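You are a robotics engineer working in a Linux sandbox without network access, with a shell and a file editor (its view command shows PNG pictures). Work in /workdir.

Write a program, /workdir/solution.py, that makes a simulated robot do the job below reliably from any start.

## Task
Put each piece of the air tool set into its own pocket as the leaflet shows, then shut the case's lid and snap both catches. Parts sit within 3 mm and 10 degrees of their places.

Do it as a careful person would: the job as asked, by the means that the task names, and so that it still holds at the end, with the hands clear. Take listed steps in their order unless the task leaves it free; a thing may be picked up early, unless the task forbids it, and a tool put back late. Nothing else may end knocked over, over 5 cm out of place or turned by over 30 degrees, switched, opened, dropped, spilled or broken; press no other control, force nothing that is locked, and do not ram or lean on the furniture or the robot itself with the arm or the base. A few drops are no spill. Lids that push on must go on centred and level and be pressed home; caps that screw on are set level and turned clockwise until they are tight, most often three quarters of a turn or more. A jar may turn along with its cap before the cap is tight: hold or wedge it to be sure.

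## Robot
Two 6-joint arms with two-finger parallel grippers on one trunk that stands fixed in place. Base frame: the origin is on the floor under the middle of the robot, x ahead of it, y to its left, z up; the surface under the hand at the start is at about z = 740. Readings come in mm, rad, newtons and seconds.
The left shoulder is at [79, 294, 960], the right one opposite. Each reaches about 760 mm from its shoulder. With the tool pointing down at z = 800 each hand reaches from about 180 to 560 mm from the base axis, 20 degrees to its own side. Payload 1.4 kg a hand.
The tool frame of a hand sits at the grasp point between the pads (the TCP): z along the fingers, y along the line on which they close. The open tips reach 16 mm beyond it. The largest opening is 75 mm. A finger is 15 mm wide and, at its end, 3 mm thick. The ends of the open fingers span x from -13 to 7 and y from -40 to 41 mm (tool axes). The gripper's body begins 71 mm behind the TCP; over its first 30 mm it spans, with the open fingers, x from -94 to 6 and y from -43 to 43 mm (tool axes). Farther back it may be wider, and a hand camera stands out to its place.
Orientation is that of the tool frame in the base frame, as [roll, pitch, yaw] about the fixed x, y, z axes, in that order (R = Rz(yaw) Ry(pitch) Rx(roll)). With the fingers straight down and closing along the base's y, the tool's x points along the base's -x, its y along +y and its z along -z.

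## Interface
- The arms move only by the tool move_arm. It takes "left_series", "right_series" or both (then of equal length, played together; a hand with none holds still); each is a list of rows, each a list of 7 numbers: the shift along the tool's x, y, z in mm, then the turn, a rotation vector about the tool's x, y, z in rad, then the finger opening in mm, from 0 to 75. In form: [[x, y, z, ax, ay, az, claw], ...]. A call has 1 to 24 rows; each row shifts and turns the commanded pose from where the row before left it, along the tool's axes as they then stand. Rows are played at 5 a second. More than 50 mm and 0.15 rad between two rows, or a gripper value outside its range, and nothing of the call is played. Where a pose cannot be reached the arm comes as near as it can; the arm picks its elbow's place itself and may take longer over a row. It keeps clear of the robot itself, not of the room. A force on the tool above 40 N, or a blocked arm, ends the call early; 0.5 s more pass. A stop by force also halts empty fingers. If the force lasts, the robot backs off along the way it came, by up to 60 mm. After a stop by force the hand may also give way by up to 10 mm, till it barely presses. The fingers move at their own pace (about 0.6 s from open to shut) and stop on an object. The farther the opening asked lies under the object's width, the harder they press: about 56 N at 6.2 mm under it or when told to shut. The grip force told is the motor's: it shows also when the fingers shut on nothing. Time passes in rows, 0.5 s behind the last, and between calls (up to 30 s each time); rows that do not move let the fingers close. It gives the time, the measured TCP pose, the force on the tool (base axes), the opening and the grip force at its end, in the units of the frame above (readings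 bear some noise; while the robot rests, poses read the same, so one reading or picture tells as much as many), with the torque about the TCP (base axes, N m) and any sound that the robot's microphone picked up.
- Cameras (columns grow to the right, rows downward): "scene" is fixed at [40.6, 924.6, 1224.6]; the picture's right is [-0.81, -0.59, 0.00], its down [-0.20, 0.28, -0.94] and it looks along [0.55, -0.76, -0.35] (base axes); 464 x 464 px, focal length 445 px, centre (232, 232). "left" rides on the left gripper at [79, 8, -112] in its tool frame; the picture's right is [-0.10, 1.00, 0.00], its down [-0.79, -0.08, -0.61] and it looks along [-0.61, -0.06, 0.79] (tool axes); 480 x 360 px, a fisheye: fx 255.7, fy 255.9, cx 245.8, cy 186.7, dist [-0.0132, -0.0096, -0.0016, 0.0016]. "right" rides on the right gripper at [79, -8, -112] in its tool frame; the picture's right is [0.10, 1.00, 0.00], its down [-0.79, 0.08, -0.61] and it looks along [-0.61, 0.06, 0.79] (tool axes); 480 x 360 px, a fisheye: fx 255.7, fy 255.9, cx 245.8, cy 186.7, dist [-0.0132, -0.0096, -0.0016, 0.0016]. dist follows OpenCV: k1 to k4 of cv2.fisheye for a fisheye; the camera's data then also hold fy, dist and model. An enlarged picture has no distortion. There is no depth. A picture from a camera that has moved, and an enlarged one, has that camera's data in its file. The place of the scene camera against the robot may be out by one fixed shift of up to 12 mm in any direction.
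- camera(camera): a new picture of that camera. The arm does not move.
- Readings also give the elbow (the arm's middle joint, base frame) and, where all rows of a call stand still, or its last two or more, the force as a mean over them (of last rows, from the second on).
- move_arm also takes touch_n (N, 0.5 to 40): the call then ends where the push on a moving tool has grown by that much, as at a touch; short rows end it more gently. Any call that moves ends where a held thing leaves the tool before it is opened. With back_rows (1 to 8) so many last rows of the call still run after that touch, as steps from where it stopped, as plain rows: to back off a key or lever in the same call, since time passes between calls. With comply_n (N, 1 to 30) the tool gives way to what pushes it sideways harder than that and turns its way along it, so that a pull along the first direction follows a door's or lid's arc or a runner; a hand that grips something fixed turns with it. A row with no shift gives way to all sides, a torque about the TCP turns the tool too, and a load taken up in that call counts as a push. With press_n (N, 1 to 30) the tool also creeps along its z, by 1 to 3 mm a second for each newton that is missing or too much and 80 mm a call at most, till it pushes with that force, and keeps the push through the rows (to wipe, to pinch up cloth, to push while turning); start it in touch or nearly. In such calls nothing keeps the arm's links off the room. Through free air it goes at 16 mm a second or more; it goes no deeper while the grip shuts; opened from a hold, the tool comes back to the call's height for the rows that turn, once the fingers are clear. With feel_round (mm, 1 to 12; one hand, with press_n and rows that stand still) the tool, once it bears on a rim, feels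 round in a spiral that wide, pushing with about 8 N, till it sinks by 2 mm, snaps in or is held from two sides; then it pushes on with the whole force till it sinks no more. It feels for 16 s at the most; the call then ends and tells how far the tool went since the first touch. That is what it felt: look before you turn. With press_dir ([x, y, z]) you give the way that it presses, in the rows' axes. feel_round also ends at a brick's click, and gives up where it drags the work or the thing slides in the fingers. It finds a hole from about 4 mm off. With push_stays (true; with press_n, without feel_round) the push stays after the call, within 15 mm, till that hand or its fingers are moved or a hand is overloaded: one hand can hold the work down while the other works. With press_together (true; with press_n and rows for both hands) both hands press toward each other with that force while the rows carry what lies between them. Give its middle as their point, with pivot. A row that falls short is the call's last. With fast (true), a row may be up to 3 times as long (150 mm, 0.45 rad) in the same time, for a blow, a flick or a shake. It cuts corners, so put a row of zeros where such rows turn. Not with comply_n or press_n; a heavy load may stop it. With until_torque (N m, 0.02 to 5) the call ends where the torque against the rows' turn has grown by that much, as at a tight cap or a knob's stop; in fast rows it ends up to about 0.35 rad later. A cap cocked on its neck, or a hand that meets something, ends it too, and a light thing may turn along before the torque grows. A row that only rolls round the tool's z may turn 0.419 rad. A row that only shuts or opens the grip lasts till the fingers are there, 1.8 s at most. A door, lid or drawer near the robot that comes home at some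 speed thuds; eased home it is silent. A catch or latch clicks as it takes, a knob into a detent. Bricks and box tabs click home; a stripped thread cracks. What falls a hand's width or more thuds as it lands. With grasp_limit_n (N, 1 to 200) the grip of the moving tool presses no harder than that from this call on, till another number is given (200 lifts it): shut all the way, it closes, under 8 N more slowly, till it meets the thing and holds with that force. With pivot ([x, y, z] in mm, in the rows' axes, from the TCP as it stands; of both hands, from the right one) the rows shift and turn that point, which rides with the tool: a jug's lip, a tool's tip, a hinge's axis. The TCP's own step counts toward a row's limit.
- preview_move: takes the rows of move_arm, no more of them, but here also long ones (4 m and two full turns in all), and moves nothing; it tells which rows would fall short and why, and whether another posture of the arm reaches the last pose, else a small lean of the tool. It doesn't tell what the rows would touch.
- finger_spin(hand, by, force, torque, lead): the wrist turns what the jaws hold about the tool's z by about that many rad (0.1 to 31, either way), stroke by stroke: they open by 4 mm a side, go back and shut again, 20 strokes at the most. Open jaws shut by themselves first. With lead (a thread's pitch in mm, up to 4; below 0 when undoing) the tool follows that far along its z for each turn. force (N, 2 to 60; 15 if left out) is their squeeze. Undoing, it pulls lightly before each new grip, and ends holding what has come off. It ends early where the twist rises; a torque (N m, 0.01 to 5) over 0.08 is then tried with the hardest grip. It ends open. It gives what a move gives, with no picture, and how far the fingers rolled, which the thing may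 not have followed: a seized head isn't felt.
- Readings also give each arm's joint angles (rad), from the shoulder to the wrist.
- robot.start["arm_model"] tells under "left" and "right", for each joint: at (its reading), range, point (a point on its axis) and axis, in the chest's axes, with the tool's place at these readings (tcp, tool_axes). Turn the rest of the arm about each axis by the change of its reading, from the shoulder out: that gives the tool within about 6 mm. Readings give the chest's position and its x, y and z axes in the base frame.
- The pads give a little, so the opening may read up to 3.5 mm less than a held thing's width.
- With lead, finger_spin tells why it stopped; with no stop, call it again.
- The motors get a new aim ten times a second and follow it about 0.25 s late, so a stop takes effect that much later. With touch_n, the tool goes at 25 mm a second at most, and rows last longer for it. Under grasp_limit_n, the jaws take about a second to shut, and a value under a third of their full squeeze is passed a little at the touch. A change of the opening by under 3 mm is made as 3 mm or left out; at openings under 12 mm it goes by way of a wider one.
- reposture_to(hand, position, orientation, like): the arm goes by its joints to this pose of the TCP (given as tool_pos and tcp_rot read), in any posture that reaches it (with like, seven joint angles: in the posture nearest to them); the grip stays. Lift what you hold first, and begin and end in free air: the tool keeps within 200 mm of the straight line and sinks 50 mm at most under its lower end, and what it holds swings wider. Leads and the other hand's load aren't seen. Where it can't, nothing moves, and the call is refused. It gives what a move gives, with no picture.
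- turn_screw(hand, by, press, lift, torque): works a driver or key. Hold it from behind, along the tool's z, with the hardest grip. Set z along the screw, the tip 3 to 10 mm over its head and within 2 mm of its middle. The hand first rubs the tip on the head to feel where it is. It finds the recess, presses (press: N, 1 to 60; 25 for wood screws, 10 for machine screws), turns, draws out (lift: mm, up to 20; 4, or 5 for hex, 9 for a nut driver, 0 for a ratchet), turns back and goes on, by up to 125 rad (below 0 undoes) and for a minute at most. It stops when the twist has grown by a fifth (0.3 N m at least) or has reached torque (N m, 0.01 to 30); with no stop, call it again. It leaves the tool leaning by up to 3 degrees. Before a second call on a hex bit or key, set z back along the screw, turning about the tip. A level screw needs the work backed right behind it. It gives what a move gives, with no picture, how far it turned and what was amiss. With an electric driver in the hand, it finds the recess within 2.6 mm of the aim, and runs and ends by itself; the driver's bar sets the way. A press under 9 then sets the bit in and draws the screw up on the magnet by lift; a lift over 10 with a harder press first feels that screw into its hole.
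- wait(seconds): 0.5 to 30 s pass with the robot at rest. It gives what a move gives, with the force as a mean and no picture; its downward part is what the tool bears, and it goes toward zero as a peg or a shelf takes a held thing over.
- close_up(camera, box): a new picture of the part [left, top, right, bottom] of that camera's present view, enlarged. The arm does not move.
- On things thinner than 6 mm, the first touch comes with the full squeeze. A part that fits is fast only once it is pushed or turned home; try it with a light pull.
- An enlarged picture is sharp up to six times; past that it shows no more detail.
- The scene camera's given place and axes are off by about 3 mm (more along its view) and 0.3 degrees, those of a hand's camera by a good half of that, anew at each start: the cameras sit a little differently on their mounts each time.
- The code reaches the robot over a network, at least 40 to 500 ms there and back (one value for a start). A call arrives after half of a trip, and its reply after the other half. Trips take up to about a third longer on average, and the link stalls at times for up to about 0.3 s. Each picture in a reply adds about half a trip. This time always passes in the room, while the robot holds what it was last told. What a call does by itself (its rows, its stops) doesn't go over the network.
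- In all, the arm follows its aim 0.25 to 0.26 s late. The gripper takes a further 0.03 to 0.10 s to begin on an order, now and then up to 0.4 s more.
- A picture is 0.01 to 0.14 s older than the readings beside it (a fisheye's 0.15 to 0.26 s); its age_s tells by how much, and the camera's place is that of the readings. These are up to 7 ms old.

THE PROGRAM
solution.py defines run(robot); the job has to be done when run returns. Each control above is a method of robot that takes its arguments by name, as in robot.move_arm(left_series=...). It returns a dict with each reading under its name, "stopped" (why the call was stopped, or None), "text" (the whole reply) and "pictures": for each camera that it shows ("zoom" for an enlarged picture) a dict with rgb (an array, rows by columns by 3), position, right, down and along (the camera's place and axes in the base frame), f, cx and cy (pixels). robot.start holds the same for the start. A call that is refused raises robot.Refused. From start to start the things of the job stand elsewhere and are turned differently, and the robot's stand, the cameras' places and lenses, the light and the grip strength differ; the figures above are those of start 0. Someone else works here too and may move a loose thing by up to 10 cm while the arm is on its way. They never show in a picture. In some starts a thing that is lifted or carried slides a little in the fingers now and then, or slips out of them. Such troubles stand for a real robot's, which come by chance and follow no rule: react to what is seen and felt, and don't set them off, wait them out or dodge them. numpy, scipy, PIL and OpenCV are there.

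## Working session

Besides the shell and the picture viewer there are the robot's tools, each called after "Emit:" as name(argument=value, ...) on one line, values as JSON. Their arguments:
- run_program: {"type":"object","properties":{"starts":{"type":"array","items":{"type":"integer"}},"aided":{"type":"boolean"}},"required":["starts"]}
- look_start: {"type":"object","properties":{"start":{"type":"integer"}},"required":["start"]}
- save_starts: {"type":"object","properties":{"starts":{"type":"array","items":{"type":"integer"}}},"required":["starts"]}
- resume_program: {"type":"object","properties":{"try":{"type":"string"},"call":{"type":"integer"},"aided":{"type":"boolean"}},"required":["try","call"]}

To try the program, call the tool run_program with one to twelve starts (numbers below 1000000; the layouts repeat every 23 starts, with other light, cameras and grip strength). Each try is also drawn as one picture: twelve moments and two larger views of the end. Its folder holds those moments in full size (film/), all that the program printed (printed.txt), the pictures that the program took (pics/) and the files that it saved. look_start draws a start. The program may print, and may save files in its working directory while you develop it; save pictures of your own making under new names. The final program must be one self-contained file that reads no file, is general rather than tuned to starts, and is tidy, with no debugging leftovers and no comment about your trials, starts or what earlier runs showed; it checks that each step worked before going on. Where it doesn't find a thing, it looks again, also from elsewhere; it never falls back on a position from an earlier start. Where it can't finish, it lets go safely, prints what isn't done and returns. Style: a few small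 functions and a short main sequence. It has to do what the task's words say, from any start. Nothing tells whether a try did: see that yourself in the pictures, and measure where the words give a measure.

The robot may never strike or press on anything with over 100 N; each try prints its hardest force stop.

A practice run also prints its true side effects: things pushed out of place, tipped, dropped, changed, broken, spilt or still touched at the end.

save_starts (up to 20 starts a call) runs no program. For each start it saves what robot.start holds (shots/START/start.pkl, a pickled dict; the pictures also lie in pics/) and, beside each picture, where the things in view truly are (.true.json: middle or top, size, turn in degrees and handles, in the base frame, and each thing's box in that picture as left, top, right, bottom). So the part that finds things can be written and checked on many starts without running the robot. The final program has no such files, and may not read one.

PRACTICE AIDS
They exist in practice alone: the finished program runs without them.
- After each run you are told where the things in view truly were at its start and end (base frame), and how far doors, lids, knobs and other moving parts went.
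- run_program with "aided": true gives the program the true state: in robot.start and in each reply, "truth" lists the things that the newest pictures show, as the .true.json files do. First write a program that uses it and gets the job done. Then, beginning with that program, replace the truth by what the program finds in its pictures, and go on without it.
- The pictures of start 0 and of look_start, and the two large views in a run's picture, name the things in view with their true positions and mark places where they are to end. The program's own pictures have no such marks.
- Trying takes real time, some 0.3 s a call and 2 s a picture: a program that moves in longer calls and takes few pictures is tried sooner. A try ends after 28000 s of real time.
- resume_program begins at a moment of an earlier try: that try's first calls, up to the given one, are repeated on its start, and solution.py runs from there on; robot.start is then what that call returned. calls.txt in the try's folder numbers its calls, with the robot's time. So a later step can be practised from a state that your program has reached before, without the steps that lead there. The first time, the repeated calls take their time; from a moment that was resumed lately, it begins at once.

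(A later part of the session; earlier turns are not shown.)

Emit:
run_program(starts=[46,47,50,52,53,54,59,61,64,65,66,67], aided=true)

```text
start 46: the program ran to its end; ended at 1258 s after 529 calls; force stops 0; side effects: none; picture: runs/051_start46/film.png
truly, at the start (base frame, mm): blow gun middle [572.0, 222.0, 751.0], turned -126.0 degrees; dial gauge middle [402.0, -404.0, 752.0], turned -106.0 degrees; thread tape roll middle [334.0, -261.0, 749.0], turned 44.0 degrees; tire chuck middle [381.0, 187.0, 749.0], turned -83.0 degrees; quick coupler middle [438.0, -475.0, 762.0], turned -139.0 degrees; hex reducer middle [502.0, -338.0, 755.0], turned -112.0 degrees; quick coupler middle [422.0, -235.0, 762.0], turned 79.0 degrees; hex reducer middle [388.0, -562.0, 755.0], turned -29.0 degrees; steel nipple middle [533.0, -224.0, 760.0], turned 174.0 degrees; steel nipple middle [477.0, -286.0, 760.0], turned 15.0 degrees; steel nipple middle [352.0, -470.0, 760.0], turned -169.0 degrees; tee connector middle [309.0, 181.0, 748.0], turned -68.0 degrees; elbow connector middle [483.0, 343.0, 748.0], turned 121.0 degrees; straight connector middle [313.0, 79.0, 748.0], turned 123.0 degrees; left case catch middle [346.0, 35.0, 757.0], turned to 60.0 degrees (shut 0.0, open 60.0); air tool case middle [451.0, -50.0, 752.0], turned -90.0 degrees
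truly, at the end (base frame, mm): blow gun middle [483.0, 14.0, 766.0], turned -90.0 degrees; dial gauge middle [489.0, -88.0, 766.0], turned -90.0 degrees; thread tape roll middle [501.0, -152.0, 767.0], turned 153.0 degrees; tire chuck middle [391.0, 23.0, 768.0], turned -90.0 degrees; quick coupler middle [443.0, -162.0, 770.0], turned -58.0 degrees; hex reducer middle [396.0, -123.0, 772.0], turned -89.0 degrees; quick coupler middle [397.0, -162.0, 770.0], turned 60.0 degrees; hex reducer middle [442.0, -123.0, 772.0], turned 30.0 degrees; steel nipple middle [429.0, -83.0, 774.0], turned -149.0 degrees; steel nipple middle [410.0, -53.0, 774.0], turned 30.0 degrees; steel nipple middle [392.0, -84.0, 774.0], turned -149.0 degrees; tee connector middle [473.0, -9.0, 767.0], turned -90.0 degrees; elbow connector middle [430.0, -14.0, 767.0], turned -89.0 degrees; straight connector middle [424.0, 49.0, 768.0], turned 90.0 degrees
truly, parts that move: left case catch turns from 0 (shut) to 60 (open) degrees: 60 at the start, -0 to 60 on the way, -0 at the end; right case catch turns from 0 (shut) to 60 (open) degrees: 60 at the start, 0.1 to 60 on the way, 0.1 at the end; clear case lid turns from 0 (shut) to 108 (open) degrees: 108 at the start, -0 to 108 on the way, -0 at the end
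>> Setback: the dial gauge slipped out of the jaws.
>> Setback: the dial gauge slipped out of the jaws.
>> The case is packed, shut and snapped.
real 1726.11 cpu 374.54 calls 529 pics 219

start 47: the program ran to its end; ended at 1553 s after 585 calls; force stops 0; side effects: none; picture: runs/051_start47/film.png
truly, at the start (base frame, mm): blow gun middle [652.0, 335.0, 751.0], turned 128.0 degrees; dial gauge middle [663.0, -10.0, 752.0], turned -78.0 degrees; thread tape roll middle [521.0, -217.0, 749.0], turned -163.0 degrees; tire chuck middle [369.0, 268.0, 749.0], turned -107.0 degrees; quick coupler middle [625.0, -122.0, 762.0], turned 101.0 degrees; hex reducer middle [561.0, -404.0, 755.0], turned -12.0 degrees; quick coupler middle [622.0, -395.0, 762.0], turned -26.0 degrees; hex reducer middle [346.0, -238.0, 755.0], turned 37.0 degrees; steel nipple middle [605.0, -195.0, 760.0], turned -5.0 degrees; steel nipple middle [354.0, 47.0, 760.0], turned 75.0 degrees; steel nipple middle [373.0, -100.0, 760.0], turned -105.0 degrees; tee connector middle [652.0, 494.0, 748.0], turned -143.0 degrees; elbow connector middle [446.0, 402.0, 748.0], turned -1.0 degrees; straight connector middle [492.0, 334.0, 748.0], turned -88.0 degrees; left case catch middle [396.0, 135.0, 757.0], turned to 60.0 degrees (shut 0.0, open 60.0); air tool case middle [502.0, 50.0, 752.0], turned -90.0 degrees
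truly, at the end (base frame, mm): blow gun middle [530.0, 117.0, 766.0], turned -89.0 degrees; dial gauge middle [539.0, 16.0, 766.0], turned -91.0 degrees; thread tape roll middle [549.0, -47.0, 767.0], turned -158.0 degrees; tire chuck middle [440.0, 126.0, 768.0], turned -89.0 degrees; quick coupler middle [490.0, -59.0, 770.0], turned 84.0 degrees; hex reducer middle [443.0, -19.0, 772.0], turned 31.0 degrees; quick coupler middle [443.0, -59.0, 770.0], turned 18.0 degrees; hex reducer middle [491.0, -19.0, 772.0], turned 90.0 degrees; steel nipple middle [438.0, 20.0, 774.0], turned 33.0 degrees; steel nipple middle [477.0, 20.0, 774.0], turned 31.0 degrees; steel nipple middle [457.0, 51.0, 774.0], turned -29.0 degrees; tee connector middle [519.0, 96.0, 767.0], turned -89.0 degrees; elbow connector middle [475.0, 90.0, 767.0], turned -89.0 degrees; straight connector middle [471.0, 153.0, 768.0], turned -89.0 degrees
truly, parts that move: left case catch turns from 0 (shut) to 60 (open) degrees: 60 at the start, -0 to 60 on the way, -0 at the end; right case catch turns from 0 (shut) to 60 (open) degrees: 60 at the start, 0.1 to 60 on the way, 0.1 at the end; clear case lid turns from 0 (shut) to 108 (open) degrees: 108 at the start, -0 to 108 on the way, -0 at the end
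>> Setback: the hex reducer does not go into its pocket.
>> The case is packed, shut and snapped.
real 1705.26 cpu 242.74 calls 585 pics 217

start 50: the program ran to its end; ended at 1557 s after 545 calls; force stops 0; side effects: none; picture: runs/051_start50/film.png
truly, at the start (base frame, mm): blow gun middle [560.0, 228.0, 751.0], turned 49.0 degrees; dial gauge middle [601.0, -367.0, 752.0], turned 155.0 degrees; thread tape roll middle [470.0, -383.0, 749.0], turned 88.0 degrees; tire chuck middle [456.0, 168.0, 749.0], turned -94.0 degrees; quick coupler middle [482.0, -496.0, 762.0], turned 143.0 degrees; hex reducer middle [535.0, -239.0, 755.0], turned -163.0 degrees; quick coupler middle [509.0, -326.0, 762.0], turned 123.0 degrees; hex reducer middle [431.0, -521.0, 755.0], turned 118.0 degrees; steel nipple middle [767.0, -345.0, 760.0], turned 16.0 degrees; steel nipple middle [337.0, -252.0, 760.0], turned -84.0 degrees; steel nipple middle [663.0, -253.0, 760.0], turned 88.0 degrees; tee connector middle [352.0, 88.0, 748.0], turned -48.0 degrees; elbow connector middle [481.0, 391.0, 748.0], turned -119.0 degrees; straight connector middle [369.0, 204.0, 748.0], turned -78.0 degrees; left case catch middle [396.0, 35.0, 757.0], turned to 60.0 degrees (shut 0.0, open 60.0); air tool case middle [502.0, -50.0, 752.0], turned -90.0 degrees
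truly, at the end (base frame, mm): blow gun middle [535.0, 13.0, 766.0], turned -90.0 degrees; dial gauge middle [540.0, -89.0, 766.0], turned -91.0 degrees; thread tape roll middle [551.0, -151.0, 767.0], turned 107.0 degrees; tire chuck middle [443.0, 23.0, 768.0], turned -90.0 degrees; quick coupler middle [445.0, -162.0, 770.0], turned 163.0 degrees; hex reducer middle [492.0, -122.0, 772.0], turned -150.0 degrees; quick coupler middle [492.0, -162.0, 770.0], turned 123.0 degrees; hex reducer middle [445.0, -122.0, 772.0], turned 150.0 degrees; steel nipple middle [460.0, -52.0, 774.0], turned 91.0 degrees; steel nipple middle [479.0, -83.0, 774.0], turned -90.0 degrees; steel nipple middle [442.0, -84.0, 774.0], turned 92.0 degrees; tee connector middle [524.0, -9.0, 767.0], turned -90.0 degrees; elbow connector middle [481.0, -13.0, 767.0], turned -90.0 degrees; straight connector middle [475.0, 48.0, 768.0], turned -90.0 degrees
truly, parts that move: left case catch turns from 0 (shut) to 60 (open) degrees: 60 at the start, -0 to 60 on the way, -0 at the end; right case catch turns from 0 (shut) to 60 (open) degrees: 60 at the start, 0.1 to 60 on the way, 0.1 at the end; clear case lid turns from 0 (shut) to 108 (open) degrees: 108 at the start, -0 to 108 on the way, -0 at the end
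>> The case is packed, shut and snapped.
real 1863.13 cpu 464.29 calls 545 pics 216

start 52: the program ran to its end; ended at 1327 s after 635 calls; force stops 0; side effects: none; picture: runs/051_start52/film.png
truly, at the start (base frame, mm): blow gun middle [536.0, 332.0, 751.0], turned -91.0 degrees; dial gauge middle [515.0, -217.0, 752.0], turned 17.0 degrees; thread tape roll middle [312.0, -278.0, 749.0], turned 111.0 degrees; tire chuck middle [305.0, 332.0, 749.0], turned -122.0 degrees; quick coupler middle [393.0, -267.0, 762.0], turned -136.0 degrees; hex reducer middle [612.0, -108.0, 755.0], turned -156.0 degrees; quick coupler middle [513.0, -296.0, 762.0], turned -78.0 degrees; hex reducer middle [574.0, -395.0, 755.0], turned -133.0 degrees; steel nipple middle [247.0, 104.0, 760.0], turned -113.0 degrees; steel nipple middle [451.0, -215.0, 760.0], turned 69.0 degrees; steel nipple middle [515.0, -120.0, 760.0], turned -40.0 degrees; tee connector middle [462.0, 446.0, 748.0], turned -54.0 degrees; elbow connector middle [490.0, 530.0, 748.0], turned -7.0 degrees; straight connector middle [433.0, 304.0, 748.0], turned 123.0 degrees; left case catch middle [296.0, 135.0, 757.0], turned to 60.0 degrees (shut 0.0, open 60.0); air tool case middle [402.0, 50.0, 752.0], turned -90.0 degrees
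truly, at the end (base frame, mm): blow gun middle [437.0, 111.0, 766.0], turned -89.0 degrees; dial gauge middle [443.0, 11.0, 766.0], turned -88.0 degrees; thread tape roll middle [454.0, -53.0, 767.0], turned -146.0 degrees; tire chuck middle [342.0, 120.0, 768.0], turned -89.0 degrees; quick coupler middle [398.0, -65.0, 770.0], turned -93.0 degrees; hex reducer middle [351.0, -25.0, 772.0], turned -149.0 degrees; quick coupler middle [352.0, -65.0, 770.0], turned -36.0 degrees; hex reducer middle [398.0, -24.0, 772.0], turned -89.0 degrees; steel nipple middle [384.0, 14.0, 774.0], turned -149.0 degrees; steel nipple middle [346.0, 14.0, 774.0], turned 33.0 degrees; steel nipple middle [364.0, 45.0, 774.0], turned 151.0 degrees; tee connector middle [427.0, 89.0, 767.0], turned -89.0 degrees; elbow connector middle [383.0, 85.0, 767.0], turned -89.0 degrees; straight connector middle [377.0, 145.0, 767.0], turned 91.0 degrees; left case catch middle [297.0, 130.0, 757.0], turned to 60.0 degrees (shut 0.0, open 60.0)
truly, parts that move: left case catch turns from 0 (shut) to 60 (open) degrees: 60 at the start, 60 to 60 on the way, 60 at the end; right case catch turns from 0 (shut) to 60 (open) degrees: 60 at the start, 60 to 60 on the way, 60 at the end; clear case lid turns from 0 (shut) to 108 (open) degrees: 108 at the start, 8.6 to 108 on the way, 108 at the end
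>> Setback: the tire chuck slipped out of the jaws.
>> Setback: the blow gun does not go into its pocket.
>> Setback: an arm was stopped: a pose is out of reach.
>> Setback: an arm was stopped: a pose is out of reach.
>> Setback: an arm was stopped: a pose is out of reach.
>> Setback: an arm was stopped: a pose is out of reach.
>> Setback: an arm was stopped: a pose is out of reach.
>> Setback: an arm was stopped: a pose is out of reach.
>> Setback: an arm was stopped: a pose is out of reach.
>> Not done: shut the lid, snap the left catch, snap the right catch
real 1574.63 cpu 213.55 calls 635 pics 239

start 53: the program ran to its end; ended at 864 s after 426 calls; force stops 0; side effects: none; picture: runs/051_start53/film.png
truly, at the start (base frame, mm): blow gun middle [596.0, 259.0, 751.0], turned -42.0 degrees; dial gauge middle [557.0, -164.0, 752.0], turned 158.0 degrees; thread tape roll middle [492.0, -371.0, 749.0], turned -64.0 degrees; tire chuck middle [308.0, 339.0, 749.0], turned -135.0 degrees; quick coupler middle [353.0, -208.0, 762.0], turned 158.0 degrees; hex reducer middle [360.0, -255.0, 755.0], turned -130.0 degrees; quick coupler middle [275.0, -323.0, 762.0], turned -131.0 degrees; hex reducer middle [247.0, -77.0, 755.0], turned 150.0 degrees; steel nipple middle [457.0, -152.0, 760.0], turned -91.0 degrees; steel nipple middle [263.0, 51.0, 760.0], turned 21.0 degrees; steel nipple middle [414.0, -355.0, 760.0], turned -145.0 degrees; tee connector middle [467.0, 344.0, 748.0], turned 5.0 degrees; elbow connector middle [397.0, 231.0, 748.0], turned 105.0 degrees; straight connector middle [270.0, 466.0, 748.0], turned 91.0 degrees; left case catch middle [296.0, 135.0, 757.0], turned to 60.0 degrees (shut 0.0, open 60.0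); air tool case middle [402.0, 50.0, 752.0], turned -90.0 degrees
truly, at the end (base frame, mm): blow gun middle [440.0, 113.0, 766.0], turned -88.0 degrees; dial gauge middle [448.0, 14.0, 766.0], turned -87.0 degrees; thread tape roll middle [461.0, -51.0, 767.0], turned -62.0 degrees; tire chuck middle [345.0, 119.0, 768.0], turned -88.0 degrees; quick coupler middle [357.0, -65.0, 770.0], turned 160.0 degrees; hex reducer middle [403.0, -23.0, 772.0], turned -88.0 degrees; quick coupler middle [404.0, -62.0, 770.0], turned -51.0 degrees; hex reducer middle [356.0, -25.0, 772.0], turned 92.0 degrees; steel nipple middle [369.0, 45.0, 774.0], turned -28.0 degrees; steel nipple middle [388.0, 16.0, 774.0], turned 32.0 degrees; steel nipple middle [351.0, 14.0, 774.0], turned -147.0 degrees; tee connector middle [429.0, 91.0, 767.0], turned -87.0 degrees; elbow connector middle [386.0, 84.0, 767.0], turned -87.0 degrees; straight connector middle [379.0, 146.0, 767.0], turned 92.0 degrees
truly, parts that move: left case catch turns from 0 (shut) to 60 (open) degrees: 60 at the start, -0 to 60 on the way, -0 at the end; right case catch turns from 0 (shut) to 60 (open) degrees: 60 at the start, 0.1 to 60 on the way, 0.1 at the end; clear case lid turns from 0 (shut) to 108 (open) degrees: 108 at the start, -0 to 108 on the way, -0 at the end
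>> Setback: the tire chuck slipped out of the jaws.
>> Setback: an arm was stopped: stopped in row 19 (left hand): the held thing left the tool; the commanded pose is now the measured one.
>> The case is packed, shut and snapped.
real 1118.60 cpu 155.51 calls 426 pics 171

start 54: the program ran to its end; ended at 906 s after 436 calls; force stops 0; side effects: none; picture: runs/051_start54/film.png
truly, at the start (base frame, mm): blow gun middle [553.0, 285.0, 751.0], turned -152.0 degrees; dial gauge middle [602.0, -365.0, 752.0], turned 98.0 degrees; thread tape roll middle [408.0, -191.0, 749.0], turned -119.0 degrees; tire chuck middle [417.0, 337.0, 749.0], turned -137.0 degrees; quick coupler middle [320.0, -94.0, 762.0], turned 155.0 degrees; hex reducer middle [294.0, 104.0, 755.0], turned -74.0 degrees; quick coupler middle [379.0, -305.0, 762.0], turned 131.0 degrees; hex reducer middle [324.0, -266.0, 755.0], turned 36.0 degrees; steel nipple middle [677.0, -172.0, 760.0], turned 29.0 degrees; steel nipple middle [309.0, -378.0, 760.0], turned -53.0 degrees; steel nipple middle [525.0, -333.0, 760.0], turned 92.0 degrees; tee connector middle [415.0, 540.0, 748.0], turned 18.0 degrees; elbow connector middle [322.0, 234.0, 748.0], turned 53.0 degrees; straight connector middle [334.0, 446.0, 748.0], turned 26.0 degrees; left case catch middle [346.0, 135.0, 757.0], turned to 60.0 degrees (shut 0.0, open 60.0); air tool case middle [452.0, 50.0, 752.0], turned -90.0 degrees
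truly, at the end (base frame, mm): blow gun middle [486.0, 114.0, 766.0], turned -91.0 degrees; dial gauge middle [490.0, 11.0, 766.0], turned -91.0 degrees; thread tape roll middle [502.0, -52.0, 767.0], turned -136.0 degrees; tire chuck middle [391.0, 123.0, 768.0], turned -90.0 degrees; quick coupler middle [443.0, -63.0, 770.0], turned 158.0 degrees; hex reducer middle [396.0, -22.0, 772.0], turned -150.0 degrees; quick coupler middle [397.0, -62.0, 770.0], turned 53.0 degrees; hex reducer middle [444.0, -22.0, 772.0], turned 150.0 degrees; steel nipple middle [392.0, 18.0, 774.0], turned 89.0 degrees; steel nipple middle [411.0, 49.0, 774.0], turned 31.0 degrees; steel nipple middle [430.0, 16.0, 774.0], turned 151.0 degrees; tee connector middle [474.0, 92.0, 767.0], turned -90.0 degrees; elbow connector middle [430.0, 87.0, 767.0], turned -89.0 degrees; straight connector middle [426.0, 149.0, 768.0], turned -90.0 degrees
truly, parts that move: left case catch turns from 0 (shut) to 60 (open) degrees: 60 at the start, -0 to 60 on the way, -0 at the end; right case catch turns from 0 (shut) to 60 (open) degrees: 60 at the start, -0 to 60 on the way, -0 at the end; clear case lid turns from 0 (shut) to 108 (open) degrees: 108 at the start, -0 to 108 on the way, -0 at the end
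>> The case is packed, shut and snapped.
real 1167.46 cpu 161.18 calls 436 pics 173

start 59: the program ran to its end; ended at 1179 s after 532 calls; force stops 0; side effects: none; picture: runs/051_start59/film.png
truly, at the start (base frame, mm): blow gun middle [700.0, 273.0, 751.0], turned 144.0 degrees; dial gauge middle [469.0, -226.0, 752.0], turned -9.0 degrees; thread tape roll middle [623.0, -481.0, 749.0], turned 123.0 degrees; tire chuck middle [441.0, 254.0, 749.0], turned -129.0 degrees; quick coupler middle [448.0, -357.0, 762.0], turned -140.0 degrees; hex reducer middle [612.0, -201.0, 755.0], turned -118.0 degrees; quick coupler middle [553.0, -248.0, 762.0], turned 87.0 degrees; hex reducer middle [433.0, -460.0, 755.0], turned -176.0 degrees; steel nipple middle [578.0, -356.0, 760.0], turned -57.0 degrees; steel nipple middle [718.0, -228.0, 760.0], turned -136.0 degrees; steel nipple middle [701.0, -375.0, 760.0], turned -174.0 degrees; tee connector middle [574.0, 215.0, 748.0], turned 45.0 degrees; elbow connector middle [531.0, 306.0, 748.0], turned -85.0 degrees; straight connector middle [476.0, 365.0, 748.0], turned 33.0 degrees; left case catch middle [446.0, 85.0, 757.0], turned to 60.0 degrees (shut 0.0, open 60.0); right case catch middle [446.0, -85.0, 757.0], turned to 60.0 degrees (shut 0.0, open 60.0)
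truly, at the end (base frame, mm): blow gun middle [586.0, 63.0, 766.0], turned -90.0 degrees; dial gauge middle [590.0, -37.0, 766.0], turned -90.0 degrees; thread tape roll middle [601.0, -103.0, 767.0], turned 161.0 degrees; tire chuck middle [495.0, 72.0, 768.0], turned -90.0 degrees; quick coupler middle [542.0, -112.0, 770.0], turned -101.0 degrees; hex reducer middle [542.0, -72.0, 772.0], turned -151.0 degrees; quick coupler middle [495.0, -113.0, 770.0], turned 125.0 degrees; hex reducer middle [495.0, -73.0, 772.0], turned -150.0 degrees; steel nipple middle [492.0, -34.0, 774.0], turned 30.0 degrees; steel nipple middle [510.0, -3.0, 774.0], turned -90.0 degrees; steel nipple middle [530.0, -33.0, 774.0], turned -150.0 degrees; tee connector middle [573.0, 40.0, 767.0], turned -90.0 degrees; elbow connector middle [531.0, 35.0, 767.0], turned -90.0 degrees; straight connector middle [525.0, 97.0, 768.0], turned 90.0 degrees
truly, parts that move: left case catch turns from 0 (shut) to 60 (open) degrees: 60 at the start, 0.1 to 60 on the way, 0.1 at the end; right case catch turns from 0 (shut) to 60 (open) degrees: 60 at the start, 0.1 to 60 on the way, 0.1 at the end; clear case lid turns from 0 (shut) to 108 (open) degrees: 108 at the start, -0 to 108 on the way, -0 at the end
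>> The case is packed, shut and snapped.
real 1361.14 cpu 202.10 calls 532 pics 213

start 61: the program ran to its end; ended at 999 s after 451 calls; force stops 0; side effects: none; picture: runs/051_start61/film.png
truly, at the start (base frame, mm): blow gun middle [503.0, 297.0, 751.0], turned 2.0 degrees; dial gauge middle [608.0, -124.0, 752.0], turned 177.0 degrees; thread tape roll middle [552.0, -255.0, 749.0], turned -174.0 degrees; tire chuck middle [363.0, 357.0, 749.0], turned -89.0 degrees; quick coupler middle [693.0, -180.0, 762.0], turned 2.0 degrees; hex reducer middle [428.0, -174.0, 755.0], turned -49.0 degrees; quick coupler middle [322.0, -196.0, 762.0], turned -160.0 degrees; hex reducer middle [375.0, -156.0, 755.0], turned -108.0 degrees; steel nipple middle [453.0, -305.0, 760.0], turned 83.0 degrees; steel nipple middle [362.0, -244.0, 760.0], turned -22.0 degrees; steel nipple middle [508.0, -357.0, 760.0], turned -74.0 degrees; tee connector middle [580.0, 384.0, 748.0], turned -62.0 degrees; elbow connector middle [293.0, 181.0, 748.0], turned -115.0 degrees; straight connector middle [462.0, 380.0, 748.0], turned 155.0 degrees; left case catch middle [346.0, 135.0, 757.0], turned to 60.0 degrees (shut 0.0, open 60.0); air tool case middle [452.0, 50.0, 752.0], turned -90.0 degrees
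truly, at the end (base frame, mm): blow gun middle [484.0, 113.0, 766.0], turned -91.0 degrees; dial gauge middle [490.0, 11.0, 766.0], turned -91.0 degrees; thread tape roll middle [501.0, -51.0, 767.0], turned -172.0 degrees; tire chuck middle [391.0, 123.0, 770.0], turned -89.0 degrees; quick coupler middle [444.0, -62.0, 770.0], turned 23.0 degrees; hex reducer middle [397.0, -23.0, 772.0], turned -30.0 degrees; quick coupler middle [397.0, -62.0, 770.0], turned -98.0 degrees; hex reducer middle [444.0, -21.0, 772.0], turned -150.0 degrees; steel nipple middle [412.0, 47.0, 774.0], turned 151.0 degrees; steel nipple middle [393.0, 16.0, 774.0], turned 31.0 degrees; steel nipple middle [431.0, 16.0, 774.0], turned -30.0 degrees; tee connector middle [474.0, 90.0, 767.0], turned -89.0 degrees; elbow connector middle [430.0, 87.0, 767.0], turned -89.0 degrees; straight connector middle [424.0, 149.0, 768.0], turned 90.0 degrees
truly, parts that move: left case catch turns from 0 (shut) to 60 (open) degrees: 60 at the start, -0 to 60 on the way, -0 at the end; right case catch turns from 0 (shut) to 60 (open) degrees: 60 at the start, 0.1 to 60 on the way, 0.1 at the end; clear case lid turns from 0 (shut) to 108 (open) degrees: 108 at the start, -0 to 108 on the way, -0 at the end
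>> The case is packed, shut and snapped.
real 1198.80 cpu 155.96 calls 451 pics 181

start 64: the program ran to its end; ended at 1316 s after 571 calls; force stops 1, the hardest at 40 N; side effects: none; picture: runs/051_start64/film.png
truly, at the start (base frame, mm): blow gun middle [640.0, 198.0, 751.0], turned 160.0 degrees; dial gauge middle [477.0, -320.0, 752.0], turned 169.0 degrees; thread tape roll middle [699.0, -529.0, 749.0], turned -137.0 degrees; tire chuck middle [433.0, 249.0, 749.0], turned -115.0 degrees; quick coupler middle [569.0, -427.0, 762.0], turned -65.0 degrees; hex reducer middle [350.0, -141.0, 755.0], turned 107.0 degrees; quick coupler middle [441.0, -439.0, 762.0], turned -74.0 degrees; hex reducer middle [692.0, -203.0, 755.0], turned 75.0 degrees; steel nipple middle [413.0, -250.0, 760.0], turned 54.0 degrees; steel nipple middle [363.0, -379.0, 760.0], turned 43.0 degrees; steel nipple middle [666.0, -341.0, 760.0], turned 174.0 degrees; tee connector middle [487.0, 140.0, 748.0], turned -8.0 degrees; elbow connector middle [394.0, 336.0, 748.0], turned -91.0 degrees; straight connector middle [414.0, 156.0, 748.0], turned 141.0 degrees; left case catch middle [396.0, 35.0, 757.0], turned to 60.0 degrees (shut 0.0, open 60.0); air tool case middle [501.0, -50.0, 752.0], turned -90.0 degrees
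truly, at the end (base frame, mm): blow gun middle [533.0, 13.0, 766.0], turned -91.0 degrees; dial gauge middle [539.0, -87.0, 766.0], turned -89.0 degrees; thread tape roll middle [550.0, -152.0, 767.0], turned -98.0 degrees; tire chuck middle [441.0, 23.0, 768.0], turned -90.0 degrees; quick coupler middle [492.0, -162.0, 770.0], turned -26.0 degrees; hex reducer middle [493.0, -123.0, 772.0], turned 90.0 degrees; quick coupler middle [446.0, -163.0, 770.0], turned -55.0 degrees; hex reducer middle [446.0, -123.0, 772.0], turned 30.0 degrees; steel nipple middle [479.0, -83.0, 774.0], turned 31.0 degrees; steel nipple middle [441.0, -83.0, 774.0], turned 91.0 degrees; steel nipple middle [460.0, -52.0, 774.0], turned 94.0 degrees; tee connector middle [522.0, -8.0, 767.0], turned -90.0 degrees; elbow connector middle [479.0, -14.0, 767.0], turned -90.0 degrees; straight connector middle [473.0, 47.0, 768.0], turned 90.0 degrees
truly, parts that move: left case catch turns from 0 (shut) to 60 (open) degrees: 60 at the start, -0 to 60 on the way, -0 at the end; right case catch turns from 0 (shut) to 60 (open) degrees: 60 at the start, -0 to 60 on the way, -0 at the end; clear case lid turns from 0 (shut) to 108 (open) degrees: 108 at the start, -0 to 108 on the way, -0 at the end
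>> Setback: the case is not where it was.
>> Setback: the hex reducer does not go into its pocket.
>> The case is packed, shut and snapped.
real 1488.81 cpu 193.46 calls 571 pics 223

start 65: the program ran to its end; ended at 1031 s after 358 calls; force stops 0; side effects: none; picture: runs/051_start65/film.png
truly, at the start (base frame, mm): blow gun middle [671.0, 312.0, 751.0], turned -102.0 degrees; dial gauge middle [727.0, -107.0, 752.0], turned -19.0 degrees; thread tape roll middle [599.0, -257.0, 749.0], turned 152.0 degrees; tire chuck middle [465.0, 335.0, 749.0], turned -99.0 degrees; quick coupler middle [428.0, -299.0, 762.0], turned 84.0 degrees; hex reducer middle [421.0, 12.0, 755.0], turned -112.0 degrees; quick coupler middle [492.0, -426.0, 762.0], turned 145.0 degrees; hex reducer middle [482.0, -290.0, 755.0], turned -138.0 degrees; steel nipple middle [419.0, -175.0, 760.0], turned -147.0 degrees; steel nipple middle [676.0, -189.0, 760.0], turned 16.0 degrees; steel nipple middle [580.0, -365.0, 760.0], turned -3.0 degrees; tee connector middle [442.0, 203.0, 748.0], turned -112.0 degrees; elbow connector middle [526.0, 299.0, 748.0], turned -150.0 degrees; straight connector middle [567.0, 374.0, 748.0], turned 86.0 degrees; left case catch middle [446.0, 85.0, 757.0], turned to 60.0 degrees (shut 0.0, open 60.0); air tool case middle [552.0, 0.0, 752.0], turned -90.0 degrees
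truly, at the end (base frame, mm): blow gun middle [584.0, 64.0, 766.0], turned -90.0 degrees; dial gauge middle [727.0, -107.0, 752.0], turned -19.0 degrees; thread tape roll middle [602.0, -101.0, 767.0], turned 173.0 degrees; tire chuck middle [494.0, 73.0, 768.0], turned -89.0 degrees; quick coupler middle [428.0, -299.0, 762.0], turned 84.0 degrees; hex reducer middle [421.0, 12.0, 755.0], turned -112.0 degrees; quick coupler middle [492.0, -426.0, 762.0], turned 145.0 degrees; hex reducer middle [482.0, -290.0, 755.0], turned -138.0 degrees; steel nipple middle [511.0, -3.0, 774.0], turned -89.0 degrees; steel nipple middle [493.0, -34.0, 774.0], turned 31.0 degrees; steel nipple middle [530.0, -33.0, 774.0], turned 30.0 degrees; tee connector middle [574.0, 41.0, 767.0], turned -90.0 degrees; elbow connector middle [530.0, 36.0, 767.0], turned -90.0 degrees; straight connector middle [526.0, 97.0, 768.0], turned 89.0 degrees
truly, parts that move: left case catch turns from 0 (shut) to 60 (open) degrees: 60 at the start, 60 to 60 on the way, 60 at the end; right case catch turns from 0 (shut) to 60 (open) degrees: 60 at the start, 60 to 60 on the way, 60 at the end; clear case lid turns from 0 (shut) to 108 (open) degrees: 108 at the start, 29.2 to 108 on the way, 102.3 at the end
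>> Setback: the dial gauge cannot be brought to its pocket.
>> Setback: the dial gauge cannot be brought to its pocket.
>> Setback: the dial gauge cannot be brought to its pocket.
>> Setback: the dial gauge cannot be brought to its pocket.
>> Setback: the dial gauge cannot be brought to its pocket.
>> Setback: the dial gauge cannot be brought to its pocket.
>> Setback: the dial gauge cannot be brought to its pocket.
>> Not done: pack the dial gauge, pack the hex reducer, pack the quick coupler, check the pockets, shut the lid, snap the left catch, snap the right catch
real 2190.56 cpu 883.72 calls 358 pics 138

start 66: the program ran to its end; ended at 936 s after 428 calls; force stops 0; side effects: none; picture: runs/051_start66/film.png
truly, at the start (base frame, mm): blow gun middle [552.0, 285.0, 751.0], turned -11.0 degrees; dial gauge middle [325.0, -298.0, 752.0], turned -125.0 degrees; thread tape roll middle [510.0, -396.0, 749.0], turned 169.0 degrees; tire chuck middle [428.0, 178.0, 749.0], turned -99.0 degrees; quick coupler middle [649.0, -18.0, 762.0], turned 134.0 degrees; hex reducer middle [565.0, -533.0, 755.0], turned -175.0 degrees; quick coupler middle [475.0, -256.0, 762.0], turned -120.0 degrees; hex reducer middle [582.0, -391.0, 755.0], turned -119.0 degrees; steel nipple middle [417.0, -397.0, 760.0], turned -140.0 degrees; steel nipple middle [404.0, -261.0, 760.0], turned 125.0 degrees; steel nipple middle [407.0, -339.0, 760.0], turned 167.0 degrees; tee connector middle [379.0, 298.0, 748.0], turned 24.0 degrees; elbow connector middle [573.0, 147.0, 748.0], turned 176.0 degrees; straight connector middle [333.0, 134.0, 748.0], turned -20.0 degrees; left case catch middle [346.0, 35.0, 757.0], turned to 60.0 degrees (shut 0.0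, open 60.0); right case catch middle [346.0, -135.0, 757.0], turned to 60.0 degrees (shut 0.0, open 60.0)
truly, at the end (base frame, mm): blow gun middle [485.0, 13.0, 766.0], turned -91.0 degrees; dial gauge middle [489.0, -89.0, 766.0], turned -90.0 degrees; thread tape roll middle [500.0, -153.0, 767.0], turned -170.0 degrees; tire chuck middle [392.0, 23.0, 768.0], turned -90.0 degrees; quick coupler middle [395.0, -161.0, 770.0], turned 153.0 degrees; hex reducer middle [442.0, -122.0, 772.0], turned -151.0 degrees; quick coupler middle [443.0, -163.0, 770.0], turned -139.0 degrees; hex reducer middle [395.0, -122.0, 772.0], turned -90.0 degrees; steel nipple middle [391.0, -84.0, 774.0], turned -150.0 degrees; steel nipple middle [429.0, -84.0, 774.0], turned 90.0 degrees; steel nipple middle [411.0, -53.0, 774.0], turned -150.0 degrees; tee connector middle [474.0, -10.0, 767.0], turned -90.0 degrees; elbow connector middle [431.0, -15.0, 767.0], turned -90.0 degrees; straight connector middle [424.0, 46.0, 768.0], turned -90.0 degrees
truly, parts that move: left case catch turns from 0 (shut) to 60 (open) degrees: 60 at the start, 0.1 to 60 on the way, 0.1 at the end; right case catch turns from 0 (shut) to 60 (open) degrees: 60 at the start, -0 to 60 on the way, -0 at the end; clear case lid turns from 0 (shut) to 108 (open) degrees: 108 at the start, -0 to 108 on the way, -0 at the end
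>> The case is packed, shut and snapped.
real 1205.30 cpu 155.74 calls 428 pics 161

start 67: the program ran to its end; ended at 1217 s after 530 calls; force stops 0; side effects: none; picture: runs/051_start67/film.png
truly, at the start (base frame, mm): blow gun middle [627.0, 319.0, 751.0], turned 39.0 degrees; dial gauge middle [564.0, -380.0, 752.0], turned 11.0 degrees; thread tape roll middle [502.0, -550.0, 749.0], turned -69.0 degrees; tire chuck middle [494.0, 192.0, 749.0], turned -128.0 degrees; quick coupler middle [760.0, -381.0, 762.0], turned 101.0 degrees; hex reducer middle [348.0, -230.0, 755.0], turned 43.0 degrees; quick coupler middle [373.0, -450.0, 762.0], turned 120.0 degrees; hex reducer middle [669.0, -199.0, 755.0], turned 35.0 degrees; steel nipple middle [399.0, -339.0, 760.0], turned -82.0 degrees; steel nipple middle [424.0, -414.0, 760.0], turned -174.0 degrees; steel nipple middle [693.0, -323.0, 760.0], turned -83.0 degrees; tee connector middle [405.0, 152.0, 748.0], turned 33.0 degrees; elbow connector middle [421.0, 289.0, 748.0], turned -1.0 degrees; straight connector middle [690.0, 82.0, 748.0], turned 96.0 degrees; right case catch middle [396.0, -185.0, 757.0], turned to 60.0 degrees (shut 0.0, open 60.0)
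truly, at the end (base frame, mm): blow gun middle [534.0, -37.0, 766.0], turned -91.0 degrees; dial gauge middle [539.0, -139.0, 766.0], turned -89.0 degrees; thread tape roll middle [550.0, -203.0, 767.0], turned -30.0 degrees; tire chuck middle [444.0, -28.0, 768.0], turned -90.0 degrees; quick coupler middle [492.0, -212.0, 770.0], turned 120.0 degrees; hex reducer middle [492.0, -172.0, 772.0], turned 30.0 degrees; quick coupler middle [446.0, -213.0, 770.0], turned 160.0 degrees; hex reducer middle [446.0, -173.0, 772.0], turned 30.0 degrees; steel nipple middle [461.0, -103.0, 774.0], turned -89.0 degrees; steel nipple middle [442.0, -133.0, 774.0], turned -150.0 degrees; steel nipple middle [479.0, -133.0, 774.0], turned -90.0 degrees; tee connector middle [522.0, -61.0, 767.0], turned -89.0 degrees; elbow connector middle [478.0, -64.0, 767.0], turned -87.0 degrees; straight connector middle [474.0, -4.0, 767.0], turned 90.0 degrees; right case catch middle [410.0, -186.0, 764.0], turned to 0.1 degrees (shut 0.0, open 60.0)
truly, parts that move: right case catch turns from 0 (shut) to 60 (open) degrees: 60 at the start, 0.1 to 60 on the way, 0.1 at the end; left case catch turns from 0 (shut) to 60 (open) degrees: 60 at the start, -0 to 60 on the way, -0 at the end; clear case lid turns from 0 (shut) to 108 (open) degrees: 108 at the start, -0 to 108 on the way, -0 at the end
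>> Setback: the case is not where it was.
>> The case is packed, shut and snapped.
real 1397.88 cpu 200.39 calls 530 pics 198
```

```bash
cd /workdir; W=230 ./n 051_start52 540 640 | head -50; echo; W=200 ./n 051_start53 | grep -B6 -A10 "row 19"
```

```text
[545] RELOCATE pic 228 left met 0.90 [398.6 61.4] 2.19
[547] TAB pic 229 left [ 4.6 5.4 -1.9] met 0.95
[556] DRAWN 0 of 0 [398.6 61.4] true [412.0, 47.0, 752.0]
[556] SWING left 108.00 -2.50 gap 49.90
[556] SWING left 108.00 8 gap 49.90
[559] reply: None ["left hand out of reach, approached as far as the arm can: row 17 (row 17: the arm would meet the robot's body; short by 5.0 mm and 0.0 rad)"]
[560] REPOSTURE [298.5, 30.7, 796.0] [298.3, 30.2, 796.7] None
[560] >> Setback: an arm was stopped: a pose is out of reach.
[560] DRAWN 0 of 0 [398.6 61.4] true None
[560] SWING left 1.25 108.00 gap 49.90
[566] RELOCATE pic 230 left met 0.94 [401.4 59.4] 3.31
[568] TAB pic 231 left [ 4.5 4.4 -1.8] met 0.94
[570] DRAWN 0 of 0 [401.4 59.4] true [404.0, 47.0, 752.0]
[570] SWING left 108.00 -2.50 gap 49.90
[570] SWING left 108.00 8 gap 49.90
[573] reply: None ["left hand out of reach, approached as far as the arm can: row 15 (row 15: the arm would meet the robot's body; short by 5.0 mm and 0.0 rad)"]
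[574] REPOSTURE [298.0, 30.9, 793.4] [297.6, 30.3, 793.7] None
[574] >> Setback: an arm was stopped: a pose is out of reach.
[574] DRAWN 0 of 0 [401.4 59.4] true None
[574] SWING left 0.50 108.00 gap 49.90
[580] RELOCATE pic 232 left met 0.92 [401.4 59.5] 3.28
[582] TAB pic 233 left [ 4.9 4.8 -1.5] met 0.94
[584] DRAWN 0 of 0 [401.4 59.5] true [404.0, 47.0, 752.0]
[584] SWING left 108.00 -2.50 gap 49.70
[584] SWING left 108.00 8 gap 49.70
[587] reply: None ["left hand out of reach, approached as far as the arm can: row 17 (row 17: the arm would meet the robot's body; short by 5.0 mm and 0.0 rad)", 'heard: thud']
[588] REPOSTURE [299.0, 30.9, 795.4] [298.5, 30.4, 796.2] None
[588] >> Setback: an arm was stopped: a pose is out of reach.
[588] DRAWN 0 of 0 [401.4 59.5] true None
[588] SWING left 0.50 108.00 gap 49.90
[594] RELOCATE pic 234 left met 0.91 [401.1 59. ] 3.24
[596] TAB pic 235 left [ 5.1 5.7 -1.6] met 0.95
[598] DRAWN 0 of 0 [401.1 59. ] true [404.0, 48.0, 752.0]
[598] SWING left 108.00 -2.50 gap 49.90
[598] SWING left 108.00 8 gap 49.90
[601] reply: None ["left hand out of reach, approached as far as the arm can: row 15 (row 15: the arm would meet the robot's body; short by 4.0 mm and 0.0 rad)", 'heard: thud']
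[602] REPOSTURE [298.1, 31.0, 793.2] [297.7, 30.5, 793.8] None
[602] >> Setback: an arm was stopped: a pose is out of reach.
[602] DRAWN 0 of 0 [401.1 59. ] true None
[602] SWING left 0.50 108.00 gap 49.90
[608] RELOCATE pic 236 left met 0.93 [401.3 59.2] 3.42
[610] TAB pic 237 left [ 4.3 4.9 -2. ] met 0.94
[612] DRAWN 0 of 0 [401.3 59.2] true [404.0, 48.0, 752.0]
[612] SWING left 108.00 -2.50 gap 49.90
[612] SWING left 108.00 8 gap 49.90
[615] reply: None ["left hand out of reach, approached as far as the arm can: row 15 (row 15: the arm would meet the robot's body; short by 5.0 mm and 0.0 rad)"]
[616] REPOSTURE [298.5, 30.8, 793.5] [298.2, 30.6, 794.1] None
[616] >> Setback: an arm was stopped: a pose is out of reach.
[616] DRAWN 0 of 0 [401.3 59.2] true None
[616] SWING left 0.50 108.00 gap 49.90

[386] SEATED pic 166 quick coupler met 0.83 [-1.2 -0.6 0. ] mid [ -58.5 -111.9 6.5] TRUE [ -57. -113. 6.] yaw 248 tilt 0 case [40
[389] RELOCATE pic 167 left met 0.98 [403.6 52.1] 0.26
[391] TAB pic 168 left [ 2.1 4.3 -1.7] met 0.93
[400] DRAWN 0 of 0 [403.6 52.1] true [409.0, 49.0, 752.0]
[400] SWING left 108.00 -2.50 gap 50.00
[400] SWING left 108.00 8 gap 50.00
[401] reply: stopped in row 19 (left hand): the held thing left the tool; the commanded pose is now the measured one ['heard: thud', 'stopped in row 19 (left hand): the held thing left the tool; the c
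[401] >> Setback: an arm was stopped: stopped in row 19 (left hand): the held thing left the tool; the commanded pose is now the measured one.
[405] RELOCATE pic 169 left met 0.80 [409.5 52.3] 2.69
[407] RELOCATE pic 170 left met 0.76 [410.1 52.1] 2.72
[412] reply: None ['heard: click']
[413] SNAPPED
[417] RELOCATE pic 171 right met 0.85 [409.8 51.9] 2.66
[423] reply: None ['heard: click']
[424] SNAPPED
[426] >> The case is packed, shut and snapped.
[426] real 1118.60 cpu 155.51 calls 426 pics 171
```

```bash
cd /workdir && W=200 ./n 051_start65 255 400 | grep -v "checkpoint" | head -70; cat src/g_grasp.py
```

```text
[262] load pic 107 met 0.99 n 1 gap 46.80 grip [ 3.6 -0.2 1.9 0.1 0.2 -0.1]
[262] INSERT yaw 20 pitch -29 q [0.35, 1.09, 0.98, 0.57, 1.57, -0.0] z -6.00
[264] load pic 108 met 0.97 n 2 gap 46.80 grip [ 3.6 -0.2 1.9 0.1 0.2 -0.1]
[264] case met 0.84 miss [ 1. 0.2 24.3 0.6 -0.2 0.3] z 18.31 znom 19.41 mid [ 46.6 -101.4 27.3] TRUE [ 50. -102. 28.] yaw 263 tilt 0 case [55
[266] case met 0.81 miss [ 2.9 1.5 5.7 0.1 -0.7 -0.1] z -0.34 znom 0.77 mid [ 48. -99.5 8.7] TRUE [ 52. -100. 9.] yaw 263 tilt 1 case [55
[268] load pic 110 met 0.98 n 2 gap 46.80 grip [ 3.7 -0.2 1.6 0.1 0.2 -0.1]
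[268] case met 0.81 miss [ 1.3 1.1 13.7 0.1 0.1 -0.1] z 7.69 znom 8.65 mid [ 46.6 -100.3 16.7] TRUE [ 50. -100. 17.] yaw 263 tilt 0 case [55
[270] case met 0.80 miss [ 1.2 0.1 0.1 -0. -0.4 0.1] z -5.90 znom -4.93 mid [ 46.8 -101.3 3.1] TRUE [ 51. -101. 3.] yaw 263 tilt 1 case [55
[274] SEATED pic 112 tape roll met 0.99 [ 1.2 -0.1 -0. ] mid [ 45.8 -101.8 3. ] TRUE [ 51. -102. 3.] yaw 263 tilt 0 case [55
[278] RELOCATE pic 113 left met 1.00 [558.9 -0.5] 0.12
[280] TAB pic 114 left [ 0.1 1. -2.1] met 0.92
[284] DRAWN 0 of 0 [558.9 -0.5] true [552.0, 0.0, 752.0]
[284] SWING left 108.00 2 gap 49.80
[284] SWING left 108.00 8 gap 49.80
[290] again pic 115 dial gauge (array([1. , 3.2, 0. ]), -1)
[290] DRAWN 0 of 0 [558.9 -0.5] true None
[290] SWING left 2 108.00 gap 49.80
[298] RELOCATE pic 116 left met 0.97 [558.7 0. ] 0.22
[298] >> Setback: the dial gauge cannot be brought to its pocket.
[300] RELOCATE pic 117 left met 0.99 [558.5 -0.2] 0.23
[300] >> Setback: the dial gauge cannot be brought to its pocket.
[302] RELOCATE pic 118 left met 0.94 [558. -0.9] 0.14
[302] >> Setback: the dial gauge cannot be brought to its pocket.
[304] RELOCATE pic 119 left met 0.98 [558.3 -0.7] 0.22
[309] again pic 121 dial gauge False
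[315] JUDGE pic 124 dial gauge [ 537.7 -161.9 748. ] False [(0.6, 140), (0.53, 23), (0.23, 125)] loose [] TRUE [727.0, -107.0, 752.0] 0
[317] SUSPECTS pic 125 dial gauge [ 537.7 -161.9 748. ] [(0.88, 70), (0.33, 66), (0.32, 72)] []
[319] SUSPECTS pic 126 dial gauge [ 480. -180. 750.] [(0.75, 78), (0.3, 79), (0.28, 70)] []
[321] SUSPECTS pic 127 dial gauge [ 660. -180. 750.] [(0.6, 2), (0.57, 135), (0.55, 80)] [array([ 725.6, -109.7, 752.9])]
[327] JUDGE pic 130 dial gauge [ 725.6 -109.7 752.9] True [(1.44, 1), (1.41, 1), (1.41, 1)] loose [] TRUE [727.0, -107.0, 752.0] 0
[331] RELOCATE pic 131 left met 0.96 [559.1 -0. ] 0.23
[333] TAB pic 132 left [ 0.5 1. -2. ] met 0.93
[336] DRAWN 0 of 0 [559.1 -0. ] true [552.0, 0.0, 752.0]
[336] SWING left 108.00 2 gap 49.80
[336] SWING left 108.00 8 gap 49.80
[339] DRAWN 0 of 0 [559.1 -0. ] true None
[339] SWING left 2 108.00 gap 49.80
[345] RELOCATE pic 133 left met 0.99 [558.9 -0.1] 0.33
[345] >> Setback: the dial gauge cannot be brought to its pocket.
[347] RELOCATE pic 134 left met 0.98 [558.8 0.1] 0.24
[347] >> Setback: the dial gauge cannot be brought to its pocket.
[349] RELOCATE pic 135 left met 0.98 [558.8 0. ] 0.26
[349] >> Setback: the dial gauge cannot be brought to its pocket.
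[351] RELOCATE pic 136 left met 0.98 [559.4 0.4] 0.34
[356] again pic 138 dial gauge False
[356] >> Setback: the dial gauge cannot be brought to its pocket.
[358] >> Not done: pack the dial gauge, pack the hex reducer, pack the quick coupler, check the pockets, shut the lid, snap the left catch, snap the right catch
[358] real 2190.56 cpu 883.72 calls 358 pics 138

# ---------------------------------------------------------------- planning a grasp

PINCH = np.array([-2.5, 0, 11])     # the spot between the fingertips that a part is held by, in the tool frame
PITCH_COSTS = {0: 0, -15: 0.3, -28: 1, 15: 1.2, -37: 2, -44: 3, 25: 3, -50: 4, 32: 5,
               **{pitch: -0.5 * pitch - 21.5 for pitch in np.arange(-53, -67, -1.5)}}
EASY = 9                            # the highest cost of a transfer that is fine enough for a pocket

# Where a part can be taken, the best first: into its pocket, or onto the table with a lean. A fussy way ends only
# where the next step is easy.
POCKET = 'pocket'
WAYS = [POCKET, *itertools.product((0, 90, 180), (True, False))]


def lowest_tip(T, gap):
    return np.min(FINGER[0] @ (T[2, :3] * (1, 0, 1)) - (FINGER[0][:, 1] + gap / 2) * abs(T[2, 1])) + T[2, 3]


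@dataclass(eq=False)
class Grasp:
    arm: Arm
    kind: Kind
    hold: np.ndarray    # the tool's pose in the part's frame
    width: float
    opening: float
    margin: float = 0.5     # the room that the hand keeps when it puts the part down

    def lift(self, place):
        """How far the hand has to rise from the part at a place for the fingertips to be well clear of it."""
        return apply(place, self.kind.shape.points)[:, 2].max() - lowest_tip(place @ self.hold, 0) + 22

    def above(self, place):
        return raised(place @ self.hold, self.lift(place))


def strain(arm, T):
    """How awkward it is for an arm to go down to a pose; infinite where it cannot."""
    belly = np.min(BULK @ T[2, :3]) + T[2, 3] - TABLE
    if belly < 0.5 or arm.room(q := arm.inverse(T)) < 0.03:
        return np.inf
    room = min(arm.room(q), arm.room(arm.inverse(raised(T, 58))))
    posture = 4 * max(0.9 - q[2], 0) + 0.3 * (abs(q[5]) + abs(q[4] - np.pi / 2))
    return 0.15 / room + posture + max(9 - belly, 0) if room > 0.03 else np.inf


def grasps(site, part):
    """The (cost, grasp) within reach for a part where it lies, the easiest first."""
    options, floor = [], max(apply(part.pose, part.kind.shape.points)[:, 2].min(), site.floor(part.middle) - 1.5)
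    for frame, width, opening, cost in part.kind.grips:
        contact = part.pose @ frame @ pose(Z * 5)
        roll = np.degrees(np.arcsin(np.clip(contact[2, 0], -1, 1)))
        for side, (pitch, extra) in itertools.product((1, -1) if abs(roll) < 35 else (), PITCH_COSTS.items()):
            T = hand(contact[:3, 3], heading(contact) + 90 * side, pitch, -roll * side) @ pose(-PINCH)
            T = raised(T, contact[2, 3] - 5 - lowest_tip(T, 0))
            short = max(floor + 3 - lowest_tip(T, opening), 0)
            T = raised(T, short)
            options += [(cost + extra + abs(roll) / 10 + short + strain(arm, T) + site.whim(),
                         Grasp(arm, part.kind, inv(part.pose) @ T, width, opening))
                        for arm in site.free_arms() if short < 4.5]
    return sorted((option for option in options if option[0] < np.inf), key=merit_of)


def can_lower(site, part, grasp, place, margin):
    """Whether the hand is clear of everything on its way down to the part at a place."""
    arm, T, boxes = grasp.arm, place @ grasp.hold, site.boxes(grasp.arm, [part, 'idle arm', 'table'])
    return all(clearance(arm, arm.inverse(raised(T, up)), boxes, grasp.opening) > need
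               for up, need in ((0, margin), (12, margin + 2), (grasp.lift(place), margin + 6)))


def can_take(site, part, grasp, give=0):
    fingers = apply(grasp.hold, np.vstack(both_fingers(FINGER_SKIN, grasp.opening)))
    margin = (2 if part.stands else 0.5) - give
    return part.kind.shape.apart(fingers) > 2 and can_lower(site, part, grasp, part.pose, margin)


def best_place(site, part, grasp, places, limit, suits=lambda place: True):
    """The easiest (cost, place) under the limit at which a grasp can put a part down, or None."""
    options = [(extra + 1.5 * strain(grasp.arm, place @ grasp.hold), place) for extra, place in places]
    options = sorted((option for option in options if option[0] < limit), key=merit_of)
    return next((o for o in options if can_lower(site, part, grasp, o[1], grasp.margin) and suits(o[1])), None)


def pocket_places(site, grasp):
    """The (cost, pose) of a part as deep in a free pocket of its kind as the fingers can take it."""
    kind, tips = grasp.kind, lowest_tip(grasp.hold, grasp.opening)
    seat = raised(site.case @ site.free_seats(kind)[0], max(kind.depth + 0.8 - tips, 0))
    return [(0, seat @ turned(Z, yaw)) for yaw in np.arange(0, 360, kind.period or 20) if tips > 3.8]


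def table_spots(site, part, arm, boxes):
    """The (cost, frame) of free spots of the table near an arm, in all headings."""
    bearing = np.vstack([apply(site.case, TRAY.points)[:, :2], *site.standing])
    low, high = bearing.min(0) + max(part.kind.radius - 35, 0), bearing.max(0)
    grid = block(np.arange(max(low[0], 280), min(high[0], 570), 45), np.arange(30, 520, 55) * arm.sign, [TABLE])
    crowding = lambda spot: 6 * np.exp(-gap_to(boxes, spot[None] + Z * 10, part.kind.radius) / 30)
    spots = [(norm(spot - part.middle) / 200 + crowding(spot) + site.whim() / 2, spot)
             for spot in grid if low[1] < spot[1] < high[1]]
    return [(cost, pose(spot) @ turned(Z, yaw))
            for cost, spot in sorted(spots, key=merit_of)[:6] for yaw in range(0, 360, 30)]


def table_chooser(site, part, lean, fussy):
    later = site.supposing(0, lid=LID_OPEN, holder=None, loose=[other for other in site.loose if other is not part])
    now_and_later = (state.boxes(site.free_arms()[0], [part, 'idle arm', 'table']) for state in (site, later))
    kind, boxes, known = part.kind, [np.concatenate(column) for column in zip(*now_and_later)], {}
    spots = {arm: table_spots(later, part, arm, boxes) for arm in site.free_arms()}
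    slants = part.lean > lean == 0 and kind.shape.high[2] < 25      # a flat part settles from a slant by itself
    angles = (0, 15, -15, 30, -30) if slants else (90, -90) if lean == 90 else (lean,)

    def suits(place):
        moved = laid_down(kind, place, 45)
        key = (*moved.middle.round(), *moved.pose[:2, 2].round(1), round(heading(moved.pose)) % (kind.period or 1))
        if key not in known:
            known[key] = gap_to(boxes, apply(place, kind.skin)) > 12 and (
                not fussy or best_grasp(later, moved, (lean - 90, False) if lean else POCKET, EASY - 2))
        return known[key]

    def choose(grasp, limit):
        across = heading(grasp.hold @ turned(Z, 90)) if lean or part.lean else 0
        stances = [(abs(abs(angle) - lean) / 7, kind.resting(turned(X, angle) @ turned(Z, -across)))
                   for angle in angles]
        places = [(cost + extra, spot @ stance) for cost, spot in spots[grasp.arm] for extra, stance in stances]
        return best_place(site, part, grasp, places, limit, suits)

    return choose


def chooser(site, part, way):
    """A function that gives, for a grasp and a limit, the best (cost, place) at the end of a way, or None."""
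    if way == POCKET:
        return lambda grasp, limit: best_place(site, part, grasp, pocket_places(site, grasp), limit)
    return table_chooser(site, part, *way)


def best_grasp(site, part, way, easy=EASY):
    """The easiest grasp that takes a part along a way, or None."""
    lean, limit = (0, easy) if way == POCKET else (way[0], np.inf)
    if not 0 <= part.lean - lean <= (0 if way == POCKET else 90):
        return None
    best, choose = None, chooser(site, part, way)
    for cost, grasp in grasps(site, part):
        option = cost + 0.5 < limit and can_take(site, part, grasp) and choose(grasp, limit - cost)
        if option:
            best, limit = grasp, cost + option[0] - 0.5
    return best
```

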